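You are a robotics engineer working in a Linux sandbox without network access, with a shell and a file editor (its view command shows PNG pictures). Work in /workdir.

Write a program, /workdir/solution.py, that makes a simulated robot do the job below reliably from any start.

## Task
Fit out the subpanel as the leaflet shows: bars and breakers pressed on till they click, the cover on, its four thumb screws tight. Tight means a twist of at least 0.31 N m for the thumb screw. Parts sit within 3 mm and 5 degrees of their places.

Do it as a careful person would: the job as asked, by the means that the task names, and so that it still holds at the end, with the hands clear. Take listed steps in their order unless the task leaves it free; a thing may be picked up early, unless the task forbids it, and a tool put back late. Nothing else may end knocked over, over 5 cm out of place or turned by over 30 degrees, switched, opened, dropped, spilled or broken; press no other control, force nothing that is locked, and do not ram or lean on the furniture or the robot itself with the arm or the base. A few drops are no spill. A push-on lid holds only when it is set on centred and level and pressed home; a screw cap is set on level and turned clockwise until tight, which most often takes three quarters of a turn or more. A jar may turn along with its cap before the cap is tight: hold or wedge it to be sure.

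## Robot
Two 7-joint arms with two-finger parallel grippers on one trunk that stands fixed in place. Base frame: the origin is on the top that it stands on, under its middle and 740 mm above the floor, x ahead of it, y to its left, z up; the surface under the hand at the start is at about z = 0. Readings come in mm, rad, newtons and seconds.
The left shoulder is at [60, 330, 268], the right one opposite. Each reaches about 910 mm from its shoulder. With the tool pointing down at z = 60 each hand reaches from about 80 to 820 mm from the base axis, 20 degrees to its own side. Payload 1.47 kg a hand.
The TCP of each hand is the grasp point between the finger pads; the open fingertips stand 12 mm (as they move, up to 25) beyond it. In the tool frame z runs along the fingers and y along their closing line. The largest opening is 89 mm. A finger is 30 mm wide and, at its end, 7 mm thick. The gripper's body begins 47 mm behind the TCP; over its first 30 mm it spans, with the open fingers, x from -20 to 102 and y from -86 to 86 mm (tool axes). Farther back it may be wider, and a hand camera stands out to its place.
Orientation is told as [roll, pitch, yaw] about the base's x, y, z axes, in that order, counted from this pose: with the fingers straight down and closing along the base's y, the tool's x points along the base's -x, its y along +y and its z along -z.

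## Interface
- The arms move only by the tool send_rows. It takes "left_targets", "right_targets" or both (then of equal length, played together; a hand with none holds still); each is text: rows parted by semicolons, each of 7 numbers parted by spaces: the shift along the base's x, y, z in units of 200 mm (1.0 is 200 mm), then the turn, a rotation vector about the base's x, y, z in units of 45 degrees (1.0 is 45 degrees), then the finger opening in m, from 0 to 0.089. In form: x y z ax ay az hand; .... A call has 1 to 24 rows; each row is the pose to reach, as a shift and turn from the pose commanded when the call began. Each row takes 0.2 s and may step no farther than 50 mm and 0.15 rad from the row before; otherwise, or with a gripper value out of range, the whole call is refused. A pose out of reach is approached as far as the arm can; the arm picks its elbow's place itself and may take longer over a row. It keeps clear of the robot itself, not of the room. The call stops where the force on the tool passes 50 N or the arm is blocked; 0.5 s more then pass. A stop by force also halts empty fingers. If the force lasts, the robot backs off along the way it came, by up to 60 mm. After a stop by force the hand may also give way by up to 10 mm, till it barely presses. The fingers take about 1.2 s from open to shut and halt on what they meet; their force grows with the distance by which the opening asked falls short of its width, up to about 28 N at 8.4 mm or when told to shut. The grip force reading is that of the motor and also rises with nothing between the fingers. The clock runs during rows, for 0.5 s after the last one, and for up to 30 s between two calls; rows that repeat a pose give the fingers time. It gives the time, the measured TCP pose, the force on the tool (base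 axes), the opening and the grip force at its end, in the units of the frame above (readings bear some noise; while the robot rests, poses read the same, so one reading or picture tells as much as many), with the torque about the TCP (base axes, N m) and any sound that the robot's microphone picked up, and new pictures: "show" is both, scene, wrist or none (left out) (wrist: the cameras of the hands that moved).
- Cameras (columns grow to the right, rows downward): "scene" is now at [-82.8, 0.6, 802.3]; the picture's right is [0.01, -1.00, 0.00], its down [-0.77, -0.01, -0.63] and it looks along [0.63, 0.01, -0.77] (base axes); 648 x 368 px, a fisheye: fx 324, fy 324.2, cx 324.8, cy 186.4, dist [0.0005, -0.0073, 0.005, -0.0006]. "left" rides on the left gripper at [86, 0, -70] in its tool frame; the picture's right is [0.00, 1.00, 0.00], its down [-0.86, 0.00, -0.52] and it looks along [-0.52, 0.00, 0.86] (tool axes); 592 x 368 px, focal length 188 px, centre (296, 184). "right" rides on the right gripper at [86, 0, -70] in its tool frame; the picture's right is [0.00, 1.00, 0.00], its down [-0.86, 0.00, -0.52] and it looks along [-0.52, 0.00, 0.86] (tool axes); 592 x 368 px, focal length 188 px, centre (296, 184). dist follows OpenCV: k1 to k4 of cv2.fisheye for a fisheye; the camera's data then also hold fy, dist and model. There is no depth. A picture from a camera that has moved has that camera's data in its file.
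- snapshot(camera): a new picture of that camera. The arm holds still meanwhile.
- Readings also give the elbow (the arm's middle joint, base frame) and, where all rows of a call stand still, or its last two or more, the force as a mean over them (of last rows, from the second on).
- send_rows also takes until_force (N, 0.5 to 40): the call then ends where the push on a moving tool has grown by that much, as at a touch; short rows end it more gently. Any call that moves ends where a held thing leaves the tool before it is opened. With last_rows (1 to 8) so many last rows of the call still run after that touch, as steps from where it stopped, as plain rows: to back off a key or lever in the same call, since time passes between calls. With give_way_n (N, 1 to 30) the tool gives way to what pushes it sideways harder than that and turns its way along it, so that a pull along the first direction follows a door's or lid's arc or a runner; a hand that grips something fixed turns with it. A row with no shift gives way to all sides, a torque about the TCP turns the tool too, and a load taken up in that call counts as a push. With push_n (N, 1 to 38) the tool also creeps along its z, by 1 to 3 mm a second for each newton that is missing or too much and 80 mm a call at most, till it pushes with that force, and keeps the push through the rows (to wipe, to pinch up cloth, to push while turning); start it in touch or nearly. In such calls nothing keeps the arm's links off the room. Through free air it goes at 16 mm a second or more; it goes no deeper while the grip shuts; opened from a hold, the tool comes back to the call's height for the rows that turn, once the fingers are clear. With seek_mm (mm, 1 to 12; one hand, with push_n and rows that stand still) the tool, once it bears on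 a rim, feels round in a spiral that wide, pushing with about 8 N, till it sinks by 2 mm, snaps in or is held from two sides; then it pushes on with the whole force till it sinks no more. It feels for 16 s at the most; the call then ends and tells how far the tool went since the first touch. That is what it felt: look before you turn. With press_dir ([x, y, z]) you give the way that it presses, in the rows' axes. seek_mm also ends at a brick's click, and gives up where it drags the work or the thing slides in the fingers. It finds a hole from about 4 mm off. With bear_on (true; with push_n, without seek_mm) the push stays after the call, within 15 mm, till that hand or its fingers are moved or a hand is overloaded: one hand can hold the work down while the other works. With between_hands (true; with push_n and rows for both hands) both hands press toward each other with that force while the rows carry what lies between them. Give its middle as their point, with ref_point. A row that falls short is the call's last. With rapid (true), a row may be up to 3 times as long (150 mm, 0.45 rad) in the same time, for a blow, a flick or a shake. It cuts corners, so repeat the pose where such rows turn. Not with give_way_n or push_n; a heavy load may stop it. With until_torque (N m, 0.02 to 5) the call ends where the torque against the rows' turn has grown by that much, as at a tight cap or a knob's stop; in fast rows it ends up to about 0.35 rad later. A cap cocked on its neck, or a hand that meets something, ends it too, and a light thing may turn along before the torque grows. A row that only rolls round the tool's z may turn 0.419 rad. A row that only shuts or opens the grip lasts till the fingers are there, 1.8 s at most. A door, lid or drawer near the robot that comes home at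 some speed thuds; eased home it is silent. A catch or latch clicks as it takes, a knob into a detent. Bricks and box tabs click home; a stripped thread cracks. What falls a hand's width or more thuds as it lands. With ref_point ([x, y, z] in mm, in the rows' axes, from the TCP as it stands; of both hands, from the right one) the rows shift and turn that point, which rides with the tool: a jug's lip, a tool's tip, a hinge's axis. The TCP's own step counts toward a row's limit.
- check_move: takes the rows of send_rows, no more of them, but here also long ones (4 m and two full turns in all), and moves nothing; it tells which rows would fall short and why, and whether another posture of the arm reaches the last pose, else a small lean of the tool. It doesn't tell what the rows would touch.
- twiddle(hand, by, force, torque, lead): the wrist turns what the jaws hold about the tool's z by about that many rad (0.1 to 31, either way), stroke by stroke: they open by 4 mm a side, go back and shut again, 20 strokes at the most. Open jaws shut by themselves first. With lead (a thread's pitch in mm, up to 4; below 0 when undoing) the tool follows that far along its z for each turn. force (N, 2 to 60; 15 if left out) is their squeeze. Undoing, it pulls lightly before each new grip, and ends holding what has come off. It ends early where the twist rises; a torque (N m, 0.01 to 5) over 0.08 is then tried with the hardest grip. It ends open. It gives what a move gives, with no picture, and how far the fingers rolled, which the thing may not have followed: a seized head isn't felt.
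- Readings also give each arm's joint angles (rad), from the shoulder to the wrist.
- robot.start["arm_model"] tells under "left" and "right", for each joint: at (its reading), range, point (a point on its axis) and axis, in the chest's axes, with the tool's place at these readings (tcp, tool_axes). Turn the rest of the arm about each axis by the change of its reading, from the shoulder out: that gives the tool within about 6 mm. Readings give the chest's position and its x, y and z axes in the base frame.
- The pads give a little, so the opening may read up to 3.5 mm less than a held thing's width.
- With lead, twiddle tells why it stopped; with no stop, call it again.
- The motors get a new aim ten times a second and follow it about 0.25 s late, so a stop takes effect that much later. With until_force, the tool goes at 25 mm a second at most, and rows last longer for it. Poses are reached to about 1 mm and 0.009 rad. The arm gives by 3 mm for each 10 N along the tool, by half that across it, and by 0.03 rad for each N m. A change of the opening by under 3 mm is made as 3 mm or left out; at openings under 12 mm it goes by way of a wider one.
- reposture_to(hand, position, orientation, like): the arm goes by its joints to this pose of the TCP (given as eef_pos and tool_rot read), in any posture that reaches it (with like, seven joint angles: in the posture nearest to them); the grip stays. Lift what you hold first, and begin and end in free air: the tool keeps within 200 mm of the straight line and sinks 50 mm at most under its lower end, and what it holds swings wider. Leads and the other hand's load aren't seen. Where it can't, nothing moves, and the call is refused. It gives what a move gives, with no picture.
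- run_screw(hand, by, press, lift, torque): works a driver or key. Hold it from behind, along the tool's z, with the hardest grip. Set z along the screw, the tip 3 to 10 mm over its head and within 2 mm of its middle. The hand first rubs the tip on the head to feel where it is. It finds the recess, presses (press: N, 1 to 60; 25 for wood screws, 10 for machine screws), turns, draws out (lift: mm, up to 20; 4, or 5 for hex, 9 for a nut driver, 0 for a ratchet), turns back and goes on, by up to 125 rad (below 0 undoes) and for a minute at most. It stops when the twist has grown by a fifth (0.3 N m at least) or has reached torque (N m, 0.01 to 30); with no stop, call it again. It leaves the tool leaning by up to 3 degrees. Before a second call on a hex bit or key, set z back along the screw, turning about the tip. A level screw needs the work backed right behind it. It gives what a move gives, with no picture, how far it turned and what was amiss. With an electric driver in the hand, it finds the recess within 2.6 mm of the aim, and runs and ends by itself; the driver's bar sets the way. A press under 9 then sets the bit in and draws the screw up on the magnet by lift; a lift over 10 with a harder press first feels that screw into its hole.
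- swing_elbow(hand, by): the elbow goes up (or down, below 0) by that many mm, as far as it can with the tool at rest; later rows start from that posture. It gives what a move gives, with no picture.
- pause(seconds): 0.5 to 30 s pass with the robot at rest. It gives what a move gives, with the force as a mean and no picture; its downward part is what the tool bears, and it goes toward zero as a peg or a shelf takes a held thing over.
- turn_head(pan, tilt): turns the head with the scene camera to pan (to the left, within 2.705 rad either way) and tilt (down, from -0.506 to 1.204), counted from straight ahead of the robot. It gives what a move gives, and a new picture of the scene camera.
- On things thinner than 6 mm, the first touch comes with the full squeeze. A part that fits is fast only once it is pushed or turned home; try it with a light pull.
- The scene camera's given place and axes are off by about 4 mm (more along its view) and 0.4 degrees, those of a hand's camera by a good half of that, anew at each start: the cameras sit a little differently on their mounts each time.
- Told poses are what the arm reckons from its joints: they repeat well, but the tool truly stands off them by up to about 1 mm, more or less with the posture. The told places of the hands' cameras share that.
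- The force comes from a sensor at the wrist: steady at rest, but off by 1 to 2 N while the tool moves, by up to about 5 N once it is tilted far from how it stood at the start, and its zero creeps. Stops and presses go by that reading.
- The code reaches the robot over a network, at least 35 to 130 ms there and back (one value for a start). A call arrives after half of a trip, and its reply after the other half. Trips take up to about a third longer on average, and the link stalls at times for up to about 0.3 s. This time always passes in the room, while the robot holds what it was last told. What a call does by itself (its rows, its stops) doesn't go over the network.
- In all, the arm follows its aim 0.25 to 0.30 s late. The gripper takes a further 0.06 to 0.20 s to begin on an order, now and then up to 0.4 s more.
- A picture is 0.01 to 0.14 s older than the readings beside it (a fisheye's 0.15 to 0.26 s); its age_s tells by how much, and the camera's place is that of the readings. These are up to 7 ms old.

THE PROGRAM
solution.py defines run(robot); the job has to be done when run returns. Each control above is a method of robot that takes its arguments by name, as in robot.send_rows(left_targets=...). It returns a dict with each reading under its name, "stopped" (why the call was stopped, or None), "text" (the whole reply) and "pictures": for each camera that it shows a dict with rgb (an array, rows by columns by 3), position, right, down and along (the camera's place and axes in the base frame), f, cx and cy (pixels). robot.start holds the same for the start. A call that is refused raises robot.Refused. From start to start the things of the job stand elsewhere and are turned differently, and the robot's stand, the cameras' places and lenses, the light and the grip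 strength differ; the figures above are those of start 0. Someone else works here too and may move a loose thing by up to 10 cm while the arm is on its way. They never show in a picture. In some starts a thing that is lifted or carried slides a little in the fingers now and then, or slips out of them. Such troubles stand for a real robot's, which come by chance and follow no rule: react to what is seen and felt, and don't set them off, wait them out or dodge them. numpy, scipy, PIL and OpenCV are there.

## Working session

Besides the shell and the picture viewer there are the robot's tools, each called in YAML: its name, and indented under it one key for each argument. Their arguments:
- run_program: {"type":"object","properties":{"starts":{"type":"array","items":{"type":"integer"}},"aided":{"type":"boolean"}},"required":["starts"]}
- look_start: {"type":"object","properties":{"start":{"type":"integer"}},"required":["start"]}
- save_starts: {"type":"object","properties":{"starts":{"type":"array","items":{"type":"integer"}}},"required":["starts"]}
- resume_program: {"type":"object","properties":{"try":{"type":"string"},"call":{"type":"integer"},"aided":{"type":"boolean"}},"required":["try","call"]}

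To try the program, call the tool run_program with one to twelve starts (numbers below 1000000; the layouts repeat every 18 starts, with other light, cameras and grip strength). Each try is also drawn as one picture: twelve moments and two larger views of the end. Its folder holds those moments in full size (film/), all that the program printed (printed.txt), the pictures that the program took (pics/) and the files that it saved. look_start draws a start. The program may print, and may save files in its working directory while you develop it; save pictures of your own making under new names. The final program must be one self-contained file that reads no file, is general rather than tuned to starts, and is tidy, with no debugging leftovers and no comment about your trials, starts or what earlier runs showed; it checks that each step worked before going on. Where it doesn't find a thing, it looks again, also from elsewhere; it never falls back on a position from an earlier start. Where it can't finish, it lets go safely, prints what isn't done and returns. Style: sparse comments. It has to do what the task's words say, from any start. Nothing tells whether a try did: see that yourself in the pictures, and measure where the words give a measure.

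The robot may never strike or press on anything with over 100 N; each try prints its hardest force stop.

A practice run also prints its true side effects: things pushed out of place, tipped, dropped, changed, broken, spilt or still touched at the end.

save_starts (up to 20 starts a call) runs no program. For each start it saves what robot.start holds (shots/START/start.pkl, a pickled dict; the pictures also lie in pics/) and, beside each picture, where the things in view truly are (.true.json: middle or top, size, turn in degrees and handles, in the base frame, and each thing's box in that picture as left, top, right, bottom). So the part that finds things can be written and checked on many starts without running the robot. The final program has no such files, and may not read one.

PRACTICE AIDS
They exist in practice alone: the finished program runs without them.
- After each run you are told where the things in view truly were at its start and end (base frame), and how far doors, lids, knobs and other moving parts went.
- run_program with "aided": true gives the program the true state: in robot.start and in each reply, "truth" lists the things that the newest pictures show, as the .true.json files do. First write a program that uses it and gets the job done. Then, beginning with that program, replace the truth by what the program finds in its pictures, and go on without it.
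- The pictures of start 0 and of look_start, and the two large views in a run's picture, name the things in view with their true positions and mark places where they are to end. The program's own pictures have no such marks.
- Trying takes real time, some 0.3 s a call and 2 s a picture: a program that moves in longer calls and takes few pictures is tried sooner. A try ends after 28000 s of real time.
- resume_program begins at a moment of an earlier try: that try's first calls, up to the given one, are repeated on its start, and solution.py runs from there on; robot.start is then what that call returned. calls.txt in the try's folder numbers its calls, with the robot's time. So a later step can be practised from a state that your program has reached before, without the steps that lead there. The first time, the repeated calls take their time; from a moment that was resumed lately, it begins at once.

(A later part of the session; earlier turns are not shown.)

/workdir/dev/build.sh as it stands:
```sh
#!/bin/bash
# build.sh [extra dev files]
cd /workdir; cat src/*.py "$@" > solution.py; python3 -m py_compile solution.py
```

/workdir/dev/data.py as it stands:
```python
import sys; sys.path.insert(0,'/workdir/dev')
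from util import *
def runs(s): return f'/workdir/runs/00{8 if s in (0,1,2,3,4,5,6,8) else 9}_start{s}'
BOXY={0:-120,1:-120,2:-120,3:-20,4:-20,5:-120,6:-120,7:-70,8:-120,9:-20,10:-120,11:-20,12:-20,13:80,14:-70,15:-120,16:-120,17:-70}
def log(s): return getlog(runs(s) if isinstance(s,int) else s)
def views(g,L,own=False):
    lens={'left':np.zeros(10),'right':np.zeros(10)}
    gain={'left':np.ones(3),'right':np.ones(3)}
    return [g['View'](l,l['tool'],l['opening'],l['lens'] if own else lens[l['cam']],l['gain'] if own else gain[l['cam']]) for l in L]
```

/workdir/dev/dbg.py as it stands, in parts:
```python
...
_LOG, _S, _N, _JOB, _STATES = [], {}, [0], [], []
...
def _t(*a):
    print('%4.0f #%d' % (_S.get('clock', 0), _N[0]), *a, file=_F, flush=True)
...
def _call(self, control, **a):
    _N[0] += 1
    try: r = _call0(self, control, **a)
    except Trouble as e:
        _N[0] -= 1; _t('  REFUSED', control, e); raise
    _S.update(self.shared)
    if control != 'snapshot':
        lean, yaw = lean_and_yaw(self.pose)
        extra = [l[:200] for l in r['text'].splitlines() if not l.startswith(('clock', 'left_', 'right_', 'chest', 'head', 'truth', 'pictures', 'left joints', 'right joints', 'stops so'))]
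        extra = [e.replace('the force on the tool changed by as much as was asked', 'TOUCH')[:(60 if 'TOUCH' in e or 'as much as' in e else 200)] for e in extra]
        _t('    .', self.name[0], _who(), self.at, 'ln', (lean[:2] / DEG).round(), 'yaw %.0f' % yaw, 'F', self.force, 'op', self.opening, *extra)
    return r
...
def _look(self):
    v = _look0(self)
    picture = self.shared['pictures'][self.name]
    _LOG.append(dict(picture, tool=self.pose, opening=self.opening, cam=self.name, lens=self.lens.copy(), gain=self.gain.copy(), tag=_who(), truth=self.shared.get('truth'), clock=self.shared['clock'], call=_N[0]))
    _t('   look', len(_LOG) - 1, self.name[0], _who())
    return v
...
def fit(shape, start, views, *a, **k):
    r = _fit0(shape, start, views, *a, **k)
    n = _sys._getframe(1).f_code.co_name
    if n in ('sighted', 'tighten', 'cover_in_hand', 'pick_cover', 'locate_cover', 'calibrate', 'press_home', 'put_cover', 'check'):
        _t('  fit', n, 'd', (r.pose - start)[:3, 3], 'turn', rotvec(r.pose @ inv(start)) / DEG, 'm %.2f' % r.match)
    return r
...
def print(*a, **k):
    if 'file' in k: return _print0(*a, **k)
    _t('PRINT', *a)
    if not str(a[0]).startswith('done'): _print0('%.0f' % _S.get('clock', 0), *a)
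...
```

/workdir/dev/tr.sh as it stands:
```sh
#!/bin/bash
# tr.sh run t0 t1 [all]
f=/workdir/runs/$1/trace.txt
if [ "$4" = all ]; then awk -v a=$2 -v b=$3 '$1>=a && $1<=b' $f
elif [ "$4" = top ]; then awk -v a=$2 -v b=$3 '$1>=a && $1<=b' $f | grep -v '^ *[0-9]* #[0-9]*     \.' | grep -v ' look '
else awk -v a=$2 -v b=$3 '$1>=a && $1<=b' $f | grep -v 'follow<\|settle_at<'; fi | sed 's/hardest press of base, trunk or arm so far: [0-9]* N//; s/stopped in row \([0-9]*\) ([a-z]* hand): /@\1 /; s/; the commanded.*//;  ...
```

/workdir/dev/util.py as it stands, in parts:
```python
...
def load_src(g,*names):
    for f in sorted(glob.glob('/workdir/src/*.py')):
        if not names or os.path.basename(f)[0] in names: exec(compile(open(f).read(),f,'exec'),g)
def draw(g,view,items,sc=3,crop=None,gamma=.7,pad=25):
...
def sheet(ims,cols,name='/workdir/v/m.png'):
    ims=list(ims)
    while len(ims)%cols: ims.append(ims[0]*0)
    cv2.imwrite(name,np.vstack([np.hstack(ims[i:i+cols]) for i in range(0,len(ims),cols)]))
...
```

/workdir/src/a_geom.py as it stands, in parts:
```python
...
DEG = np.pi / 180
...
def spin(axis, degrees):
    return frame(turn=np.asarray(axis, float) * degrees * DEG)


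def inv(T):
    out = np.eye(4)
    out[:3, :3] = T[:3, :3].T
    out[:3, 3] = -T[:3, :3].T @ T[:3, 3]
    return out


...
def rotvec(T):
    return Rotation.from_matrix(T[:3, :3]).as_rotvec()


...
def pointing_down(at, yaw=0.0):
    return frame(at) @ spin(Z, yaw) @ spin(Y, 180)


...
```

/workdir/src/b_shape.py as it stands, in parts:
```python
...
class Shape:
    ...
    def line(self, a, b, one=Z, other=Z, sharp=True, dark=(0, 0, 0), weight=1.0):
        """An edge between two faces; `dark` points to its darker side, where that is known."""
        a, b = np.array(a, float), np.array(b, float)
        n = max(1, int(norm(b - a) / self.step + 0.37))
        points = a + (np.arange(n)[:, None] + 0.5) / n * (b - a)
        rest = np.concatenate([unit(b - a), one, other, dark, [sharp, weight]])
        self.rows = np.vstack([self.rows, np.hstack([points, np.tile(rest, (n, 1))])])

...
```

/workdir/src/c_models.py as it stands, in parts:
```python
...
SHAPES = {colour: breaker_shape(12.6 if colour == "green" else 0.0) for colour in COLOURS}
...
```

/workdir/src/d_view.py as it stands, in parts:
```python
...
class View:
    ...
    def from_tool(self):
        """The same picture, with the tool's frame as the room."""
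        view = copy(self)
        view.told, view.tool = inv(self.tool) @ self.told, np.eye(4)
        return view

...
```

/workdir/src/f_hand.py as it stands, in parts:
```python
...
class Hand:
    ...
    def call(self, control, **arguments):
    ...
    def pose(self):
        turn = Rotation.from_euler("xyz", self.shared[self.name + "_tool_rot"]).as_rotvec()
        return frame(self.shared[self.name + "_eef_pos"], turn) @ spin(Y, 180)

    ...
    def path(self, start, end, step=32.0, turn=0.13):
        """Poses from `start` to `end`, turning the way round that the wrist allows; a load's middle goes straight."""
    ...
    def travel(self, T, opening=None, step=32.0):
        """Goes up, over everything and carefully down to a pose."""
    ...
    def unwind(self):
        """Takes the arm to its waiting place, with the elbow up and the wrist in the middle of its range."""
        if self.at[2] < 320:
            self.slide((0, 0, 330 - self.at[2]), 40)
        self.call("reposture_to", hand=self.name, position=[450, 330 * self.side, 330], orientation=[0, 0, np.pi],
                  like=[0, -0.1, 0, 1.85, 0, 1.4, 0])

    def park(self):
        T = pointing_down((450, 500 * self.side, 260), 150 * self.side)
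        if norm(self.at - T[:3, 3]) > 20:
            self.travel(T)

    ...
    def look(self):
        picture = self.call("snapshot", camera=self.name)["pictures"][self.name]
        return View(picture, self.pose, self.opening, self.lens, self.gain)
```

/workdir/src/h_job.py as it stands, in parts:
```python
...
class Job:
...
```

```bash
cd /workdir && dev/tr.sh 012_start6 880 1125 | grep -v ' look ' | cut -c1-170 | head -70
```

```text
 881 #503  l lower<pick [597.7 145.4 49.1] ln [0 0] yaw -166 F [-0.4 -0.2 -0.2] op 37.6
 882 #504  l grip<pick [597.8 145.3 49.3] ln [0 0] yaw -167 F [-0.7 -0.2 0.1] op 24.8
 891 #507  l lower<travel<put [414.4 28.5 112.2] ln [ 0 0] yaw 45 F [ 0.1 -0.4 -0.2] op 24.8
 891 #508 in_hand d [-0.4 0 0.2] turn [0 0.1 0 ] m 0.65
 891 #508 fit sighted d [-0.8 -1.3 0 ] turn [0 0 0] m 0.96
 898 #514  l lower<put [413.2 27.1 97.1] ln [ 0 0] yaw 45 F [-0.4 -0.4 -0.2] op 24.8 @10 TOUCH
 900 #515  l slide<put [413.1 26.6 113.5] ln [0 0] yaw 45 F [-0.7 -0.2 -0.2] op 24.8
 900 #516 in_hand d [-0.3 0 0.2] turn [0 0.1 0 ] m 0.67
 900 #516 fit sighted d [-0.6 -1.1 0 ] turn [0 0 0] m 0.98
 906 #520  l lower<put [413.8 27.7 93.2] ln [ 0 0] yaw 45 F [ 0.7 -0.8 0.3] op 24.8 @13 TOUCH
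 907 #521  l grip<release<put [412.3 27.1 93.3] ln [ 0 0] yaw 45 F [-0.5 -0.7 -0.3] op 34.4
 907 #521 PLAN screw [414.1 28.5 51 ] tilt 0 yaw -149.9 -> [ 580.7 -267.2 51 ] tilt 0 yaw -149.9 right cost 4 w 25 op 37 rel 35 g [0 0 42.3] leans 0 0 cpu 0.4
 917 #525 fit pick d [-1.1 0.8 0 ] turn [0 0 0] m 0.82
 927 #531  r lower<pick [412.8 30.1 93.7] ln [0 0] yaw -135 F [0.1 0.2 0.3] op 36.8
 929 #532  r grip<pick [413.9 28.9 93.8] ln [0 0] yaw -135 F [ 2 -1.7 0.6] op 24.8
 935 #535  r lower<travel<put [ 580.2 -267.5 113.1] ln [0 0] yaw -135 F [-0.1 -0.2 0.1] op 24.8
 935 #536 in_hand d [-8 0 4.5] turn [ 0 -12.1 0 ] m 0.58
 935 #536 fit sighted d [-0.5 0.6 0 ] turn [0 0 0] m 0.73
 944 #543  r lower<put [ 578.9 -267.7 101.1] ln [ 9 -9] yaw -135 F [0.2 0.1 0.8] op 24.8 @11 TOUCH
 946 #544  r grip<release<put [ 578.9 -267.7 101 ] ln [ 9 -9] yaw -135 F [0 0.1 0.5] op 34.4
 950 #547  r lower<travel<tighten [ 581.3 -267.7 122.4] ln [0 0] yaw -150 F [-0.3 0.2 0.4] op 37.6
 950 #548 fit tighten d [-0.2 0.2 0 ] turn [0 0 0] m 0.00
 957 #554  r lower<tighten [ 581 -267.1 93.3] ln [0 0] yaw -150 F [ 0.2 -0.1 0.5] op 37.6
 960 #555  r tighten [ 581 -267.1 93.3] ln [0 0] yaw -150 F [0.1 0 0.6] op 0.0 fingers rolled: 0.0 strokes: 0 stopped: the jaws are shut, and hold nothing
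 962 #556  r tighten [ 581 -267.1 93.3] ln [0 0] yaw -150 F [ 0.1 -0.1 0.5] op 0.0 fingers rolled: 0.0 strokes: 0 stopped: the jaws are shut, and hold nothing
 964 #557  r tighten [ 581 -267.1 93.3] ln [0 0] yaw -150 F [0.2 0 0.6] op 0.0 fingers rolled: 0.0 strokes: 0 stopped: the jaws are shut, and hold nothing
 966 #558  r tighten [ 581 -267.1 93.3] ln [0 0] yaw -150 F [ 0.1 -0.1 0.4] op 0.0 fingers rolled: 0.0 strokes: 0 stopped: the jaws are shut, and hold nothing
 968 #559  r slide<tighten [ 580.8 -267.5 123.5] ln [ 0 0] yaw -150 F [ 0 -0.1 0.3] op 40.0
 968 #560 fit tighten d [ 0 0 -0.4] turn [0 0 0] m 0.01
 968 #560 PRINT screw: it does not turn down tight; trying again
 968 #560 LET GO
 980 #569 INSPECT screw [ 580.7 -267.2 65.1] -> [ 477.9 -306.8 28.2] tilt 180 yaw -179.0 cpu 3
 980 #569 PLAN screw [ 477.9 -306.8 28.2] tilt 180 yaw -179.0 -> [413.9 139.8 45.9] tilt 180 yaw -0.0 right cost 208 w 5 op 17 rel 15 g [ 0 0 -16.7] leans 0 0 cpu 1.7
 990 #571  r lower<travel<pick [ 477.9 -306.3 89.5] ln [ 0 0] yaw 91 F [-0.2 -0.2 0.4] op 16.8
 990 #572 fit pick d [-0.1 -0.6 0 ] turn [0 0 0] m 0.54
1000 #578  r lower<pick [ 477.9 -308 44.9] ln [ 0 0] yaw 91 F [0 0.2 0.3] op 16.8
1002 #579  r grip<pick [ 477.8 -308 44.9] ln [ 0 0] yaw 91 F [-0.1 0.2 0.2] op 4.4
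1013 #583  r lower<travel<put [414.1 140.9 92.8] ln [0 0] yaw -90 F [0 0 0.3] op 4.4
1013 #584 in_hand d [3.2 0 0.1] turn [0 0.1 0 ] m 0.74
1018 #587  r lower<put [414.4 137.7 66.4] ln [0 0] yaw -90 F [-0.3 -0.2 0.4] op 4.4 @9 TOUCH
1019 #588  r grip<release<put [414.1 136.9 66.3] ln [0 0] yaw -90 F [-0.3 -0.1 0.2] op 14.8
1026 #593 INSPECT screw [413.9 139.8 31.8] -> [414 138.2 45.9] tilt 180 yaw -1.3 cpu 0
1026 #593 PLAN screw [414 138.2 45.9] tilt 180 yaw -1.3 -> [433.9 179.8 45.9] tilt 180 yaw 180.0 right cost 203 w 5 op 17 rel 15 g [ 0 0 -16.7] leans 0 0 cpu 1.5
1031 #595  r lower<travel<pick [414.2 137.8 107.2] ln [0 0] yaw 179 F [-0.2 0 0.5] op 16.8
1031 #596 fit pick d [ 0.4 0 0 ] turn [0 0 0] m 0.69
1041 #602  r lower<pick [414.3 138.7 61.9] ln [0 0] yaw 179 F [-0.1 0.1 0.1] op 16.8
1042 #603  r grip<pick [414.4 138.7 61.9] ln [0 0] yaw 179 F [-0.1 0.2 0.1] op 4.8
1054 #607  r lower<travel<put [434.3 180.3 92 ] ln [0 0] yaw -0 F [-0.1 0.2 -0.2] op 4.8
1054 #608 in_hand d [-0.1 0 0 ] turn [0 0 0] m 0.78
1060 #613  r lower<put [434.6 180.3 62.1] ln [0 0] yaw -0 F [-0.4 -0.1 2.7] op 4.8
1062 #614  r grip<release<put [434.5 179.4 60.3] ln [0 0] yaw 0 F [-0.1 0 1.3] op 14.8
1074 #620 INSPECT screw [433.9 179.8 31.8] -> [434.7 182.9 45.9] tilt 180 yaw -178.7 cpu 0
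1074 #620 PLAN screw [434.7 182.9 45.9] tilt 180 yaw -178.7 -> [477.6 253.4 30.3] tilt 90 yaw -105.0 left cost 159 w 5 op 17 rel 15 g [-17.8 0 -11.3] leans 30 60 cpu 1.5
1088 #624  l lower<travel<pick [453.1 183.5 102.5] ln [-1 30] yaw -178 F [-0.3 -0.3 0.2] op 16.4
1088 #625 fit pick d [-0.6 -1.4 0 ] turn [0 0 0] m 0.70
1098 #631  l lower<pick [452.2 181.6 56.8] ln [-1 30] yaw -179 F [ 0 -0.5 0.1] op 16.4
1100 #632  l grip<pick [452.3 181.5 57 ] ln [-1 30] yaw -179 F [ 0 -0.7 0.3] op 4.8
1111 #636  l lower<travel<put [480.6 264.4 79.4] ln [-58 15] yaw 75 F [ 0.5 -0.8 0 ] op 4.8
1111 #637 in_hand d [ 0.8 0 0 ] turn [0 0.1 0 ] m 0.60
1120 #643  l lower<put [480.5 264.7 47.7] ln [-58 15] yaw 75 F [ 0 -0.7 0.8] op 4.8 @11 TOUCH
1121 #644  l grip<release<put [480.5 264.7 47.7] ln [-58 15] yaw 75 F [ 0.1 -0.4 -0.1] op 14.8
```

```bash
cd /workdir && cat > dev/k2.py <<'E'
import sys; sys.path.insert(0,'dev')
from data import *
g={}; load_src(g); globals().update({k:v for k,v in g.items() if not k.startswith('__')})
ims=[]
for s,t,kind in ((0,1103,'screw'),(6,935,'screw'),(7,965,'screw'),(7,929,'screw'),(0,1308,'screw'),(6,133,'silver'),(0,1414,'screw'),(7,1180,'screw')):
    L=log(f'runs/012_start{s}'); i=min((i for i in range(len(L)) if L[i]['tag'].startswith('put')),key=lambda i:abs(L[i]['clock']-t)); v=views(g,L[i:i+1],True)[0].from_tool()
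    grasp=pointing_down((0,0,42.3 if kind=='screw' else 28),0 if kind=='screw' else 90)
    f=fit(SHAPES[kind],inv(grasp),[v],'xzb',(4,3,2,1.5,1.5),hold=(.05,2,1)); print(s,i,f.match,(f.pose-inv(grasp))[:3,3],rotvec(f.pose@grasp)/DEG)
    ims.append(draw(g,v,[(SHAPES[kind],inv(grasp))],sc=4,crop=(95,95,296,205),gamma=.5))
sheet(ims,4)
E
timeout 500 python3 -u dev/k2.py
```

```text
0 89 0.614969797129369 [2.09 0.   0.11] [0.   0.33 0.  ]
6 75 0.47607636067994785 [0.92 0.   0.05] [0.   0.02 0.  ]
7 79 0.6152814165175075 [0.77 0.   0.06] [ 0.   -0.01  0.  ]
7 77 0.6839923593206091 [-0.08  0.    0.27] [0.   0.27 0.  ]
0 104 0.6928366862823966 [1.24 0.   0.23] [0.   0.03 0.  ]
6 19 0.4709201529527272 [1.41 0.   0.32] [0.   0.07 0.  ]
0 115 0.8851815534026792 [-0.9   0.    0.21] [0.   0.12 0.  ]
7 92 0.8978740799399701 [-0.43  0.    0.26] [0.   0.21 0.  ]
```

View /workdir/v/m.png

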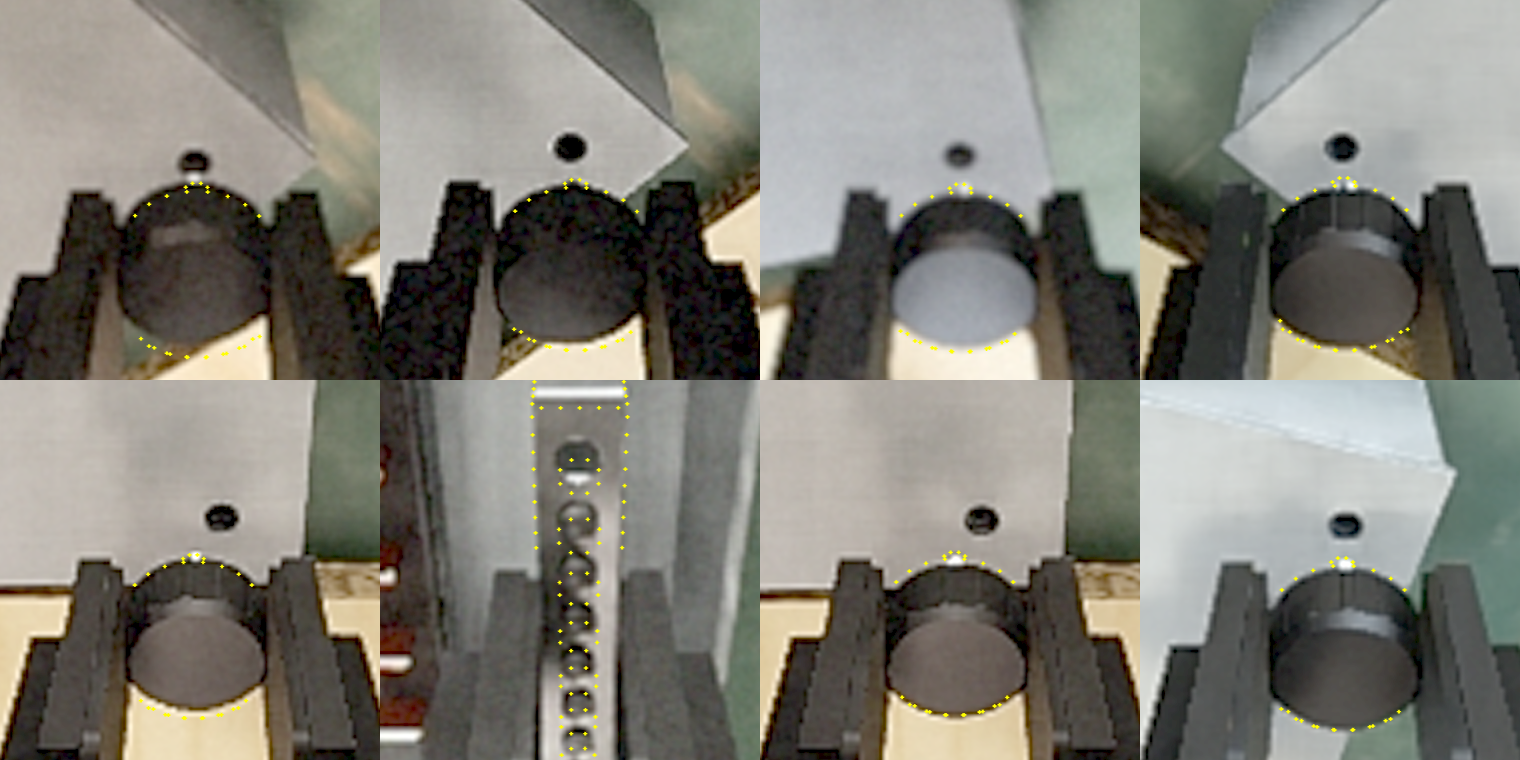

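```bash
cd /workdir && python3 - <<'E'
import sys; sys.path.insert(0,'dev'); from util import *
for s in (0,3,6,7):
    L=pickle.load(open(f'runs/012_start{s}/log.pkl','rb')); last=None; out=[]
    for i,l in enumerate(L):
        for t in l['truth'] or []:
            if t['name']=='double breaker' and t['centre'][1]<0 and t['centre'][2]<49:
                v=(*t['centre'][:2],t['yaw'])
                if last!=v: out.append(f"{prev if last else ''}-{int(l['clock'])}s {v}")
                last=v; prev=int(l['clock'])
    print(s,out)
E
dev/tr.sh 012_start0 975 1066 | grep -v ' look '| cut -c1-150;  dev/tr.sh 012_start0 2654 2705 | cut -c1-150 | tail -22
```

```text
0 ['-433s (498.0, -222.0, 90.0)', '1065-1084s (498.0, -221.0, 90.0)', '1084-1102s (497.0, -223.0, 91.0)', '2680-2700s (513.0, -276.0, 95.0)']
3 ['-443s (498.0, -122.0, 90.0)', '1085-1095s (498.0, -119.0, 90.0)']
6 ['-402s (498.0, -222.0, 90.0)', '917-935s (496.0, -224.0, 91.0)']
7 ['-358s (498.0, -172.0, 90.0)', '947-964s (497.0, -172.0, 90.0)', '1406-1523s (497.0, -172.0, 91.0)']
 978 #561  r lower<pick_cover<install_cover [ 543.2 -431.8 48.4] ln [0 0] yaw 174 F [-0.4 -0.9 0.1] op 35.6
 981 #562  r grip<pick_cover<install_cover [ 542.3 -432 48.4] ln [0 0] yaw 175 F [-0.1 0.5 0 ] op 9.9
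 984 #564 fit cover_in_hand d [ 0.7 -0.9 -0.1] turn [0.8 3.1 0.6] m 0.84
 991 #568 fit cover_in_hand d [1.2 1.7 3.5] turn [-0.4 2.4 -0.6] m 0.93
 992 #570 fit cover_in_hand d [-0.1 -0.3 0.3] turn [ 0.1 0.1 -0.1] m 0.90
 999 #576  r lower<put_cover<install_cover [ 560 -158.6 100 ] ln [6 1] yaw 90 F [ 0.3 -1 -3.6] op 9.9 @8 TOUCH
1000 #577  r slide<put_cover<install_cover [ 559.3 -158.5 116.6] ln [6 1] yaw 90 F [ 0 -0.9 -5.6] op 9.9
1000 #578 fit cover_in_hand d [-0.4 0 0.2] turn [-0.1 0 0 ] m 0.94
1004 #583 fit cover_in_hand d [ 0.1 0.3 -0.7] turn [0 0 0] m 0.94
1014 #589  r lower<put_cover<install_cover [ 560.3 -159.8 85.2] ln [6 0] yaw 90 F [-0.7 -1.1 -3.5] op 9.9 @22 TOUCH
1015 #590  r grip<release<put_cover<install_cover [ 559.9 -159.5 85.2] ln [6 0] yaw 90 F [ 0.1 -0.9 -0.4] op 29.4
1023 #595 fit locate_cover d [ 0 0.5 -0.3] turn [-0.4 0.2 0.1] m 0.84
1023 #595 COVER [ 498.7 -119 56.6] tilt 0 yaw 0.0
1023 #595 PRINT done: cover
1023 #595 INSTALL screw [ 83 -148 51]
1034 #600 INSPECT screw [601.2 118.9 20.8] -> [601.1 119 6.7] tilt 0 yaw -0.1 cpu 0
1034 #600 PLAN screw [601.1 119 6.7] tilt 0 yaw -0.1 -> [413.8 27.9 51 ] tilt 0 yaw -149.8 left cost 8 w 25 op 37 rel 35 g [0 0 42.3] leans 0 0 cpu 1.
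1044 #603  l lower<travel<pick [601 119.5 93.7] ln [0 0] yaw -120 F [ 0.1 0.2 -0.1] op 37.2
1044 #604 fit pick d [ 0.1 -0.2 0 ] turn [0 0 0] m 0.85
1054 #610  l lower<pick [601.3 118.5 49.1] ln [0 0] yaw -120 F [ 0 0.2 -0.3] op 37.2
1055 #611  l grip<pick [601.3 118.5 49 ] ln [0 0] yaw -120 F [ 0.1 0.2 -0.3] op 24.8
1065 #615  l lower<travel<put [414.3 28.7 112.4] ln [0 0] yaw 90 F [-0.1 0.1 -0.8] op 24.8
1065 #616 in_hand d [-0.4 0 0.1] turn [0 0.1 0 ] m 0.83
1065 #616 fit sighted d [0.6 1.2 0 ] turn [0 0 0] m 0.74
2658 #1814  l lower<put [414.9 27.9 103.6] ln [0 0] yaw 30 F [-0.5 0.1 -0.3] op 24.5 @2 TOUCH
2659 #1815  l slide<put [415.3 29.1 112.8] ln [0 0] yaw 30 F [-0.6 -0.2 -0.3] op 24.5
2659 #1816 look 251 l put
2659 #1816 in_hand d [-7.9 0 4.8] turn [ 0 -11.8 0 ] m 0.64
2659 #1816 fit sighted d [-2.1 0.9 0 ] turn [0 0 0] m 0.20
2669 #1823  l lower<put [416.5 29.9 97 ] ln [-6 10] yaw 30 F [-0.6 -0.1 0.2] op 24.8
2670 #1824  l grip<release<put [416.4 29.9 97 ] ln [-6 10] yaw 30 F [-0.2 0.3 -0.8] op 34.4 heard: pop, pop
2670 #1824 PLAN screw [413.8 27.9 51 ] tilt 0 yaw -74.8 -> [ 414.7 -268.1 51 ] tilt 0 yaw -74.8 right cost 7 w 25 op 37 rel 35 g [0 0 42.3] leans 0 0 
2681 #1828 look 252 r pick
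2681 #1828 fit pick d [1.4 2 0 ] turn [0 0 0] m 0.73
2691 #1834  r lower<pick [415.5 29.9 93.7] ln [ 0 0] yaw -150 F [-0.2 -0.7 -0.7] op 37.2
2693 #1835  r grip<pick [415.6 29.9 93.7] ln [0 0] yaw -150 F [-0.5 -0.5 -0.7] op 24.8
2700 #1840  r lower<travel<put [ 414.8 -267.9 112.9] ln [ 0 0] yaw -150 F [-0.6 -0.7 -0.9] op 23.6
2700 #1841 look 253 r put
2700 #1841 in_hand d [ 0.4 0 5.1] turn [0 0.2 0 ] m 0.50
2700 #1841 fit sighted d [-2.4 2 0 ] turn [0 0 0] m 0.17
```

```bash
cd /workdir && dev/tr.sh 012_start0 1066 1103 all | grep -v ' look '| cut -c1-150 | grep -v settle_at; echo; dev/tr.sh 012_start6 926 935 all| cut -c1-150; echo; dev/tr.sh 012_start7 956 965 all| cut -c1-150; echo;  dev/tr.sh 012_start0 2690 2700 all | cut -c1-150; grep -n 'pop' runs/012_*/trace.txt | cut -c1-170
```

```text
1066 #617  l follow<go<put [414.1 29.4 103.2] ln [0 0] yaw 90 F [-0.3 0.5 -0.9] op 24.8
1073 #622  l lower<put [414.5 28.1 93.3] ln [0 0] yaw 90 F [-0.1 0.1 -0.2] op 24.8 @13 TOUCH
1074 #623  l grip<release<put [414.5 28.1 93.2] ln [0 0] yaw 90 F [-0.3 0.7 -0.7] op 34.4
1074 #623 PLAN screw [413.8 27.9 51 ] tilt 0 yaw -149.8 -> [ 580.7 -267.7 51 ] tilt 0 yaw -149.8 right cost 4 w 25 op 37 rel 35 g [0 0 42.3] leans 0 0
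1076 #624  l follow<rise<travel<park [414.4 28.8 128.5] ln [0 0] yaw 90 F [ 0.3 0.2 -0.7] op 34.4
1080 #625  l follow<travel<park<use [449.8 499.6 260.2] ln [0 0] yaw 150 F [-0.1 0.2 -0.7] op 34.4
1084 #626  r follow<travel<pick [413.9 26.8 139 ] ln [0 0] yaw -135 F [-0.3 -1.4 -0.4] op 36.9
1084 #627 fit pick d [0.8 0.6 0 ] turn [0 0 0] m 0.82
1086 #628  r follow<go<pick [414.3 27.9 139 ] ln [0 0] yaw -135 F [-0.2 -1.4 0 ] op 36.9
1094 #633  r lower<pick [414.1 27.9 92.5] ln [0 0] yaw -135 F [-0.3 -0.8 -0.3] op 36.9
1096 #634  r grip<pick [414.5 27.5 92.5] ln [ 0 0] yaw -135 F [ 1.2 -3.3 -0.5] op 24.8
1098 #635  r follow<rise<pick [414 28.3 145.4] ln [ 0 0] yaw -135 F [-0.3 -1.3 -0.5] op 24.5
1101 #636  r follow<travel<put [ 579.9 -267.5 146 ] ln [0 0] yaw -135 F [-0.1 -0.8 -0.3] op 24.5
1103 #637  r lower<travel<put [ 580.2 -267.6 110.8] ln [0 0] yaw -135 F [-0.3 -1.1 -0.6] op 24.5
1103 #638 in_hand d [ 7.3 0 -0.7] turn [0 12.3 0 ] m 0.65
1103 #638 fit sighted d [-1 -0.5 0 ] turn [0 0 0] m 0.95

 927 #531  r lower<pick [412.8 30.1 93.7] ln [0 0] yaw -135 F [0.1 0.2 0.3] op 36.8
 929 #532  r grip<pick [413.9 28.9 93.8] ln [0 0] yaw -135 F [ 2 -1.7 0.6] op 24.8
 930 #533  r follow<rise<pick [413.5 29.9 147.2] ln [0 0] yaw -135 F [0.6 0.3 0 ] op 24.8
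 933 #534  r follow<travel<put [ 580.3 -267 145.9] ln [0 0] yaw -135 F [-0.2 0 0 ] op 24.8
 935 #535  r lower<travel<put [ 580.2 -267.5 113.1] ln [0 0] yaw -135 F [-0.1 -0.2 0.1] op 24.8
 935 #536 look 75 r put
 935 #536 in_hand d [-8 0 4.5] turn [ 0 -12.1 0 ] m 0.58
 935 #536 fit sighted d [-0.5 0.6 0 ] turn [0 0 0] m 0.73

 957 #591  r lower<pick [581.1 77.5 92.3] ln [0 0] yaw -105 F [-0.3 0.2 0 ] op 37.2
 959 #592  r grip<pick [580.9 77.6 93.5] ln [0 0] yaw -105 F [-1 -0.1 0.3] op 24.4
 960 #593  r follow<rise<pick [580.7 78.1 146.6] ln [0 0] yaw -105 F [-0.2 0.4 -0.6] op 24.4
 963 #594  r follow<travel<put [ 579.5 -218.3 145.5] ln [0 0] yaw -105 F [-0.4 0.4 -0.3] op 24.4
 965 #595  r lower<travel<put [ 580.1 -218.9 112.6] ln [0 0] yaw -105 F [-0.3 0 0.1] op 24.4
 965 #596 look 79 r put
 965 #596 in_hand d [-5.4 0 4.9] turn [0 -0.2 0 ] m 0.72
 965 #596 fit sighted d [-0.4 -0.4 0 ] turn [0 0 0] m 0.99

2691 #1834  r lower<pick [415.5 29.9 93.7] ln [ 0 0] yaw -150 F [-0.2 -0.7 -0.7] op 37.2
2693 #1835  r grip<pick [415.6 29.9 93.7] ln [0 0] yaw -150 F [-0.5 -0.5 -0.7] op 24.8
2694 #1836  r follow<rise<pick [414.7 19.7 136.4] ln [-2 1] yaw -150 F [ 4.9 -6.7 -28.6] op 25.1
2695 #1837  r follow<rise<travel<put [412.2 22 146.9] ln [-1 1] yaw -150 F [ 2.1 -4.9 -28.5] op 25.1
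2697 #1838  r follow<travel<put [ 417.9 -260.5 156.7] ln [ 1 -1] yaw -150 F [-0.4 -1.1 -1 ] op 23.6
2698 #1839  r follow<settle_at<travel<put [ 415.1 -268.1 146.5] ln [ 0 0] yaw -150 F [-0.3 -0.4 -1 ] op 23.6
2700 #1840  r lower<travel<put [ 414.8 -267.9 112.9] ln [ 0 0] yaw -150 F [-0.6 -0.7 -0.9] op 23.6
2700 #1841 look 253 r put
2700 #1841 in_hand d [ 0.4 0 5.1] turn [0 0.2 0 ] m 0.50
2700 #1841 fit sighted d [-2.4 2 0 ] turn [0 0 0] m 0.17
runs/012_start0/trace.txt:510: 681 #403     . l slide<lower<put<carry [ 497.5 -105.8   92.6] ln [-1. -0.] yaw 90 F [0.4 0.9 0.1] op 44.0 heard: pop stopped in row 22 (lef
runs/012_start0/trace.txt:2291:2670 #1824     . l grip<release<put<carry [416.4  29.9  97. ] ln [-6. 10.] yaw 30 F [-0.2  0.3 -0.8] op 34.4 heard: pop, pop
runs/012_start3/trace.txt:832:1093 #658     . r follow<travel<put_cover<install_cover [566.6 -73.4 140.3] ln [12.  0.] yaw 90 F [ 2.  -3.4 -2.2] op 9.9 heard: pop
runs/012_start7/trace.txt:298: 397 #234     . r slide<lower<put<carry [ 498.2 -130.8   94.3] ln [-2.  0.] yaw -90 F [-0.3  0.  -1.1] op 44.0 heard: pop stopped in row 20 
runs/012_start7/trace.txt:640: 809 #506     . l slide<lower<put<carry [498.4  39.3  95.2] ln [15. -0.] yaw 90 F [-0.5 -1.2 -0.9] op 44.0 heard: pop stopped in row 20 (lef
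runs/012_start8/trace.txt:525: 693 #410     . l slide<lower<put<carry [ 498.3 -104.    93.6] ln [-3. -0.] yaw -90 F [-0.3 -0.4  0.2] op 44.0 heard: pop stopped in row 22 
runs/012_start8/trace.txt:618: 793 #485     . r slide<lower<put<carry [498.3 -54.2  97.1] ln [-2. -0.] yaw -90 F [-0.5 -1.  -2.1] op 44.0 heard: pop stopped in row 19 (ri
runs/012_start8/trace.txt:630: 803 #495     . r slide<put<carry [498.6 -59.1 155.9] ln [-3. -0.] yaw -90 F [-0.4 -0.8 -2.4] op 44.0 heard: pop, pop
```

```bash
cd /workdir && (dev/tr.sh 012_start7 387 409 all; echo;  dev/tr.sh 012_start7 799 822 all; echo; dev/tr.sh 012_start8 786 806 all; echo; dev/tr.sh 012_start0 674 695 all) | grep -v ' look \|in_hand\|PLAN\|INSTALL' | cut -c1-140
```

```text
 387 #227  r slide<put [ 497.9 -130.7 156.5] ln [-1 0] yaw -90 F [ 0 -0.2 -1.1] op 44.0
 387 #228 fit sighted d [0.5 0.2 0 ] turn [0 0 0.2] m 0.76
 389 #229  r follow<go<put [ 498.3 -130.2 133.6] ln [-2 0] yaw -90 F [-0.2 0 -1.2] op 44.0
 390 #230  r settle_at<go<put [ 498.4 -130.3 134 ] ln [-2 0] yaw -90 F [-0.2 -0.1 -1 ] op 44.0
 390 #231  r settle_at<go<put [ 498.2 -131.5 133.8] ln [-2 0] yaw -90 F [ 0.2 0 -0.9] op 44.0
 391 #232  r settle_at<go<put [ 498.6 -130.5 134.4] ln [-2 0] yaw -90 F [ 0 -0.3 -1 ] op 44.0
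 392 #233  r settle_at<go<put [ 498.6 -130.4 133.9] ln [-2 0] yaw -90 F [ 0 -0.2 -1.1] op 44.0
 397 #234  r lower<put [ 498.2 -130.8 94.3] ln [-2 0] yaw -90 F [-0.3 0 -1.1] op 44.0 heard: pop @20 TOUCH
 398 #235  r grip<release<put [ 498.6 -130.8 94.7] ln [-2 0] yaw -90 F [ 0.1 -0.1 0.5] op 54.3 heard: snap
 399 #236  r follow<rise<press_home [ 498.3 -130 129.3] ln [-2 0] yaw -90 F [0.1 0 0 ] op 54.3
 402 #237  r follow<travel<press_home [ 483.8 -134.3 128.2] ln [0 0] yaw 180 F [ 0.4 -0.1 0.2] op 0.0
 404 #238  r lower<travel<press_home [ 483.8 -134 109.5] ln [0 0] yaw 180 F [0.2 0.2 0.2] op 0.0
 407 #239  r lower<press_home [ 483.9 -134.3 95.9] ln [0 0] yaw 180 F [ 0.1 -0.1 0.7] op 0.0 @15 TOUCH
 408 #240  r slide<press_home [ 483.6 -134.4 125.8] ln [0 0] yaw 180 F [ 0.2 0.1 -0.2] op 0.0
 408 #240 PRINT done: red breaker in slot 3

 799 #499  l lower<travel<put [498.3 38.6 155.8] ln [15 0] yaw 90 F [-0.3 -0.7 -1.4] op 44.0
 799 #500 fit sighted d [-0.2 0 0 ] turn [ 0 0 -0.1] m 0.90
 801 #501  l follow<go<put [497.9 38.9 134.3] ln [15 0] yaw 90 F [-0.5 -0.7 -1.6] op 44.0
 802 #502  l settle_at<go<put [497.8 38.9 134.2] ln [15 0] yaw 90 F [-0.5 -0.7 -1.6] op 44.0
 803 #503  l settle_at<go<put [497.8 38.9 134.2] ln [15 0] yaw 90 F [-0.5 -0.6 -1.6] op 44.0
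 804 #504  l settle_at<go<put [497.8 38.9 134.2] ln [15 0] yaw 90 F [-0.5 -0.7 -1.7] op 44.0
 805 #505  l settle_at<go<put [497.8 38.9 134.2] ln [15 0] yaw 90 F [-0.5 -0.8 -1.6] op 44.0
 809 #506  l lower<put [498.4 39.3 95.2] ln [15 0] yaw 90 F [-0.5 -1.2 -0.9] op 44.0 heard: pop @20 TOUCH
 810 #507  l grip<release<put [498.4 39.4 95.2] ln [15 0] yaw 90 F [-0.4 -0.7 -0.5] op 54.3 heard: snap
 812 #508  l follow<rise<press_home [498 39.6 132.2] ln [15 0] yaw 90 F [-0.4 -0.6 -0.8] op 54.3
 815 #509  l follow<travel<press_home [484.4 44.4 128.4] ln [0 0] yaw 180 F [-0.6 -0.4 -0.6] op 0.0
 816 #510  l lower<travel<press_home [485.4 44.2 110.1] ln [0 0] yaw -180 F [-0.4 -0.6 -0.1] op 0.0
 817 #511  l settle_at<press_home [484 44.5 110 ] ln [0 0] yaw 180 F [-0.3 -0.6 -0.2] op 0.0
 821 #512  l lower<press_home [484.4 43.9 95.8] ln [0 0] yaw 180 F [-0.6 -0.3 0.6] op 0.0 @16 TOUCH
 822 #513  l slide<press_home [483.5 43.5 125.3] ln [0 0] yaw 180 F [-0.6 -0.6 -0.4] op 0.0
 822 #513 PRINT done: blue breaker in slot 10

 786 #481  r settle_at<go<put [498 -53.9 134.6] ln [-2 0] yaw -90 F [-0.4 -0.5 -2 ] op 44.0
 787 #482  r settle_at<go<put [498.4 -52.6 133.8] ln [-2 0] yaw -90 F [-0.5 -0.6 -2 ] op 44.0
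 787 #483  r settle_at<go<put [498.3 -52.7 133.8] ln [-2 0] yaw -90 F [-0.6 -0.6 -2 ] op 44.0
 788 #484  r settle_at<go<put [498.1 -53.9 134.7] ln [-2 0] yaw -90 F [-0.7 -0.8 -2.2] op 44.0
 793 #485  r lower<put [498.3 -54.2 97.1] ln [-2 0] yaw -90 F [-0.5 -1 -2.1] op 44.0 heard: pop @19 TOUCH
 794 #486  r slide<put [498 -53.7 156.4] ln [-2 0] yaw -90 F [-0.5 -0.7 -1.9] op 44.0 heard: snap
 794 #487 fit sighted d [-0.3 0.5 0 ] turn [0 0 0.4] m 0.81
 796 #488  r follow<go<put [498.3 -56.4 155.5] ln [-2 0] yaw -90 F [-0.6 -0.6 -2.1] op 44.0
 797 #489  r follow<go<put [497.6 -56 134.3] ln [-2 0] yaw -89 F [-1 1 -2] op 44.0
 798 #490  r settle_at<go<put [497.6 -55.9 134.3] ln [-2 0] yaw -89 F [-1.4 2.6 -2.9] op 44.0
 798 #491  r settle_at<go<put [497.9 -56 134.3] ln [-2 0] yaw -89 F [-2.3 3.4 -1.6] op 44.0
 799 #492  r settle_at<go<put [498.1 -56.1 134.2] ln [-2 0] yaw -90 F [-0.7 2.9 -2.1] op 44.0
 800 #493  r settle_at<go<put [498.1 -56.1 134.2] ln [-2 0] yaw -90 F [-0.7 3 -2.2] op 44.0
 802 #494  r lower<put [499.3 -56.2 129 ] ln [-2 -1] yaw -90 F [ 0.4 2.5 -2.5] op 44.0 @6 TOUCH
 803 #495  r slide<put [498.6 -59.1 155.9] ln [-3 0] yaw -90 F [-0.4 -0.8 -2.4] op 44.0 heard: pop, pop
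 804 #496  r follow<rise<travel [498.1 -59 176.1] ln [-3 0] yaw -90 F [-0.4 -0.7 -2.4] op 44.0 heard: snap
 806 #497  r follow<travel [366.3 219.8 175.8] ln [ 0 -1] yaw -89 F [-0.1 -0.8 -2.1] op 44.0
 806 #497 PRINT blue: it does not go into its place; trying again
 806 #497 LET GO

 674 #400  l settle_at<go<put [ 497.5 -105 135.7] ln [-1 0] yaw 90 F [-0.2 0 -1.5] op 44.0
 675 #401  l settle_at<go<put [ 497.3 -105.9 134.9] ln [-1 0] yaw 90 F [-0.1 0.5 -1.5] op 44.0
 676 #402  l settle_at<go<put [ 497.3 -105.9 135.1] ln [-1 0] yaw 90 F [ 0 0.4 -1.2] op 44.0
 681 #403  l lower<put [ 497.5 -105.8 92.6] ln [-1 0] yaw 90 F [0.4 0.9 0.1] op 44.0 heard: pop @22 TOUCH
 682 #404  l grip<release<put [ 497.5 -105.8 92.6] ln [-1 0] yaw 90 F [ 0.1 0.8 -0.2] op 54.2 heard: snap
 683 #405  l follow<rise<press_home [ 497.4 -105.5 129.4] ln [-1 0] yaw 90 F [-0.1 0.3 -0.2] op 54.2
 686 #406  l follow<travel<press_home [ 483.2 -107.3 128 ] ln [ 0 0] yaw 0 F [ 0.2 0.4 -0.1] op 0.0
 688 #407  l lower<travel<press_home [ 483.1 -106.9 110.2] ln [ 0 0] yaw 0 F [-0.2 0.3 0 ] op 0.0
 692 #408  l lower<press_home [ 483.4 -107.5 95.4] ln [ 0 0] yaw 0 F [0 0.6 0.4] op 0.0 @17 TOUCH
 693 #409  l slide<press_home [ 483.3 -106.6 125.1] ln [ 0 0] yaw 0 F [-0.2 0.7 -0.6] op 0.0
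 693 #409 PRINT done: blue breaker in slot 6
 694 #410  l follow<rise<travel<pick [ 483 -106.6 129.3] ln [ 0 0] yaw 0 F [ 0.1 0.4 -0.7] op 0.0
```

```bash
cd /workdir
cat > dev/k3.py <<'E'
import json,cv2,numpy as np
ims=[]
for s in range(18):
    c=json.load(open(f'shots/{s}/pics/000_scene.json')); im=cv2.imread(f'shots/{s}/pics/000_scene.png')
    xs,ys=np.meshgrid(np.arange(260,20,-1.),np.arange(360,-360,-1.),indexing='ij'); P=np.dstack([xs,ys,0*xs+254])-c['position']
    q=P@np.array([c['right'],c['down'],c['along']]).T; r=np.hypot(q[...,0],q[...,1]); th=np.arctan2(r,q[...,2]); k=c['dist']
    d=th*(1+k[0]*th**2+k[1]*th**4+k[2]*th**6+k[3]*th**8)/r
    o=cv2.remap(im,(c['cx']+c['fx' if 'fx' in c else 'f']*d*q[...,0]).astype('f'),(c['cy']+c['fy']*d*q[...,1]).astype('f'),cv2.INTER_LINEAR)
    for y in (200,-200,250,-250): cv2.line(o,(360-y,0),(360-y,240),(0,0,255),1)
    for x in (100,150): cv2.line(o,(0,260-x),(720,260-x),(0,0,255),1)
    cv2.putText(o,str(s),(340,20),0,.7,(0,255,255),2); ims.append(cv2.resize(o,None,fx=.7,fy=.7,interpolation=cv2.INTER_AREA))
cv2.imwrite('v/m.png',np.vstack([np.hstack(ims[i:i+3]) for i in range(0,18,3)]))
E
python3 dev/k3.py
```

```text
(no output)
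```

View /workdir/v/m.png

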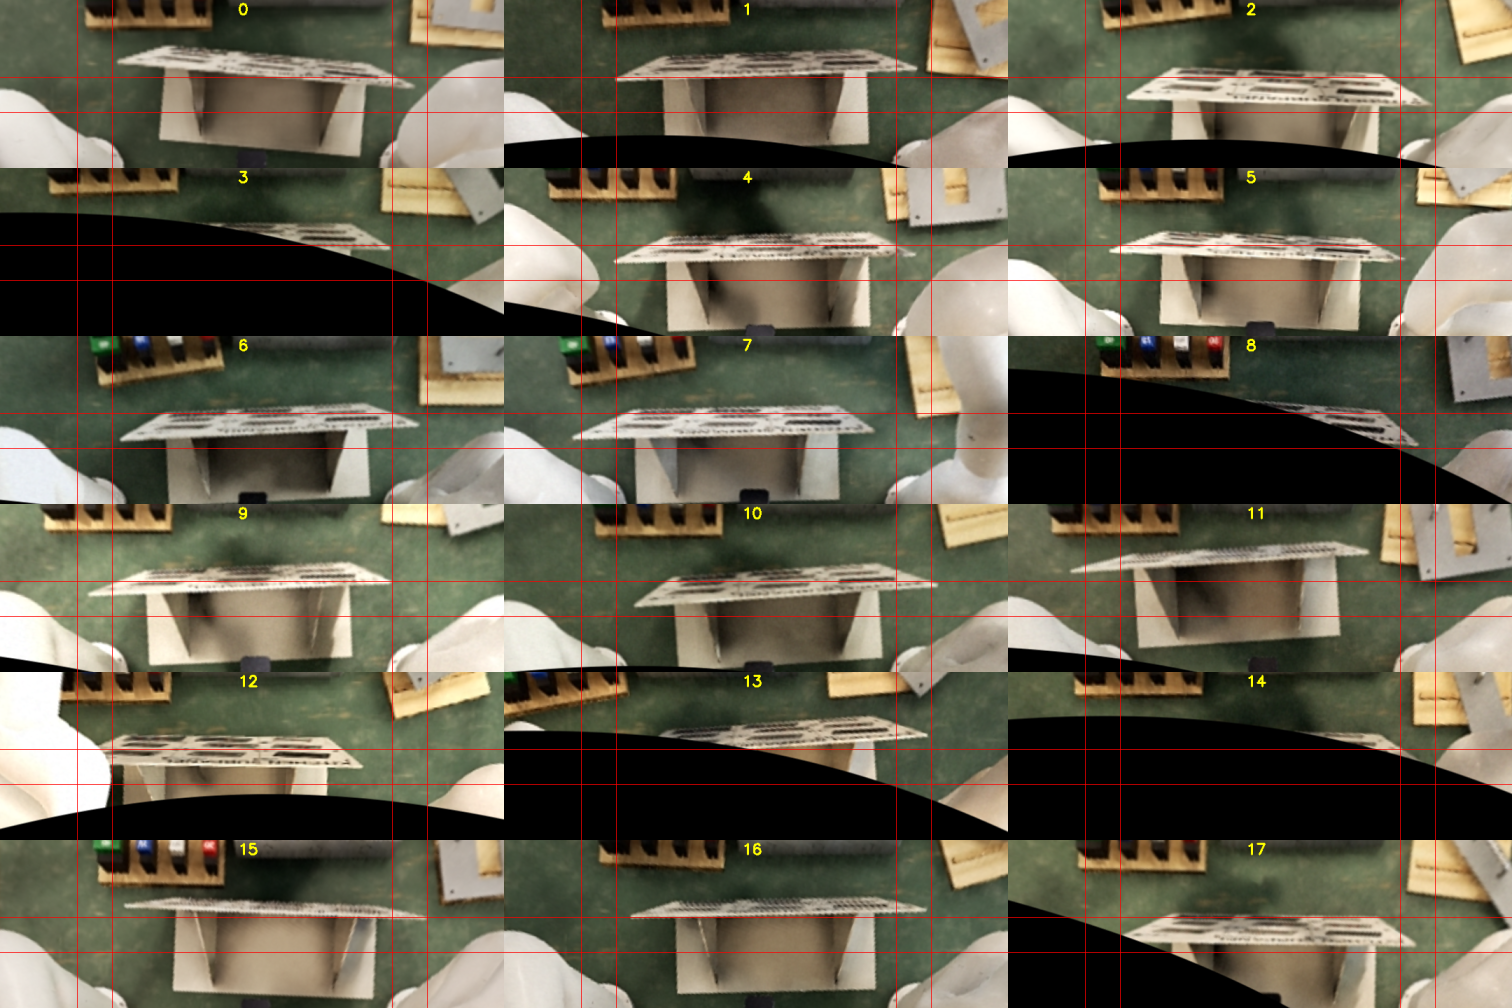

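```bash
cd /workdir && python3 - <<'E'
p='dev/dbg.py'; s=open(p).read()
s=s.replace("'op', self.opening, *extra)","'op', self.opening, *extra, 'J', (np.array(self.shared[self.name + '_joint angles']) / DEG).round().astype(int))")
s=s.replace("call=_N[0]))\n    _t('   look'","call=_N[0], joints=self.shared[self.name + '_joint angles']))\n    _t('   look'")
s=s.replace("'stops so'))]","'stops so', 'hardest press'))]")
open(p,'w').write(s)
E
cat > dev/t6.py <<'E'
def _scene(job, tag):
    r = job.left.call('snapshot', camera='scene'); p = r['pictures']['scene']
    _LOG.append(dict(p, tag=tag, joints=r['left_joint angles'], rjoints=r['right_joint angles'], model=job.left.robot.start['arm_model']))
def _run0(robot):
    job = Job(robot); L, R = job.left, job.right
    R.unwind(); L.unwind()
    L.call('turn_head', pan=0.9, tilt=1.0); _scene(job, 'home')
    R.travel(pointing_down((420, 60, 300), -180) @ spin(Y, -30)); R.look()
    R.travel(pointing_down((420, 60, 300), -110) @ spin(Y, -45)); R.look()
    R.park()
    for tag, p, yaw in (('a', (560, 330, 250), 180), ('b', (560, 330, 250), 90), ('c', (560, 330, 250), 0), ('d', (560, 330, 250), 180), ('e', (560, 330, 250), 270),
                        ('f', (560, 330, 250), 180), ('g', (500, -60, 140), 180), ('h', (500, -60, 140), 0), ('i', (500, -60, 140), 180), ('j', (500, -60, 140), 270)):
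        L.travel(pointing_down(p, yaw)); _t(tag, L.shared['left_elbow']); _scene(job, tag)
    L.call('swing_elbow', hand='left', by=200); _t(L.shared['left_elbow']); _scene(job, 'up')
    L.travel(pointing_down((640, 340, 140), 180)); _scene(job, 'k')
    L.call('swing_elbow', hand='left', by=200); _t(L.shared['left_elbow']); _scene(job, 'up')
    L.travel(pointing_down((688, 117, 130), 180)); _scene(job, 'l')
    L.call('swing_elbow', hand='left', by=200); _t(L.shared['left_elbow']); _scene(job, 'up')
    L.travel(pointing_down((380, 480, 140), 180)); _scene(job, 'm')
    for j3 in (0, .5, -.5):
        L.call('reposture_to', hand='left', position=[560, 330, 250], orientation=[0, 0, np.pi], like=[-j3, .3, j3, 1.85, 0, 1.4, 0]); _t(L.shared['left_elbow']); _scene(job, 'rp')
E
dev/build.sh dev/dbg.py dev/t6.py
```

```text
(no output)
```

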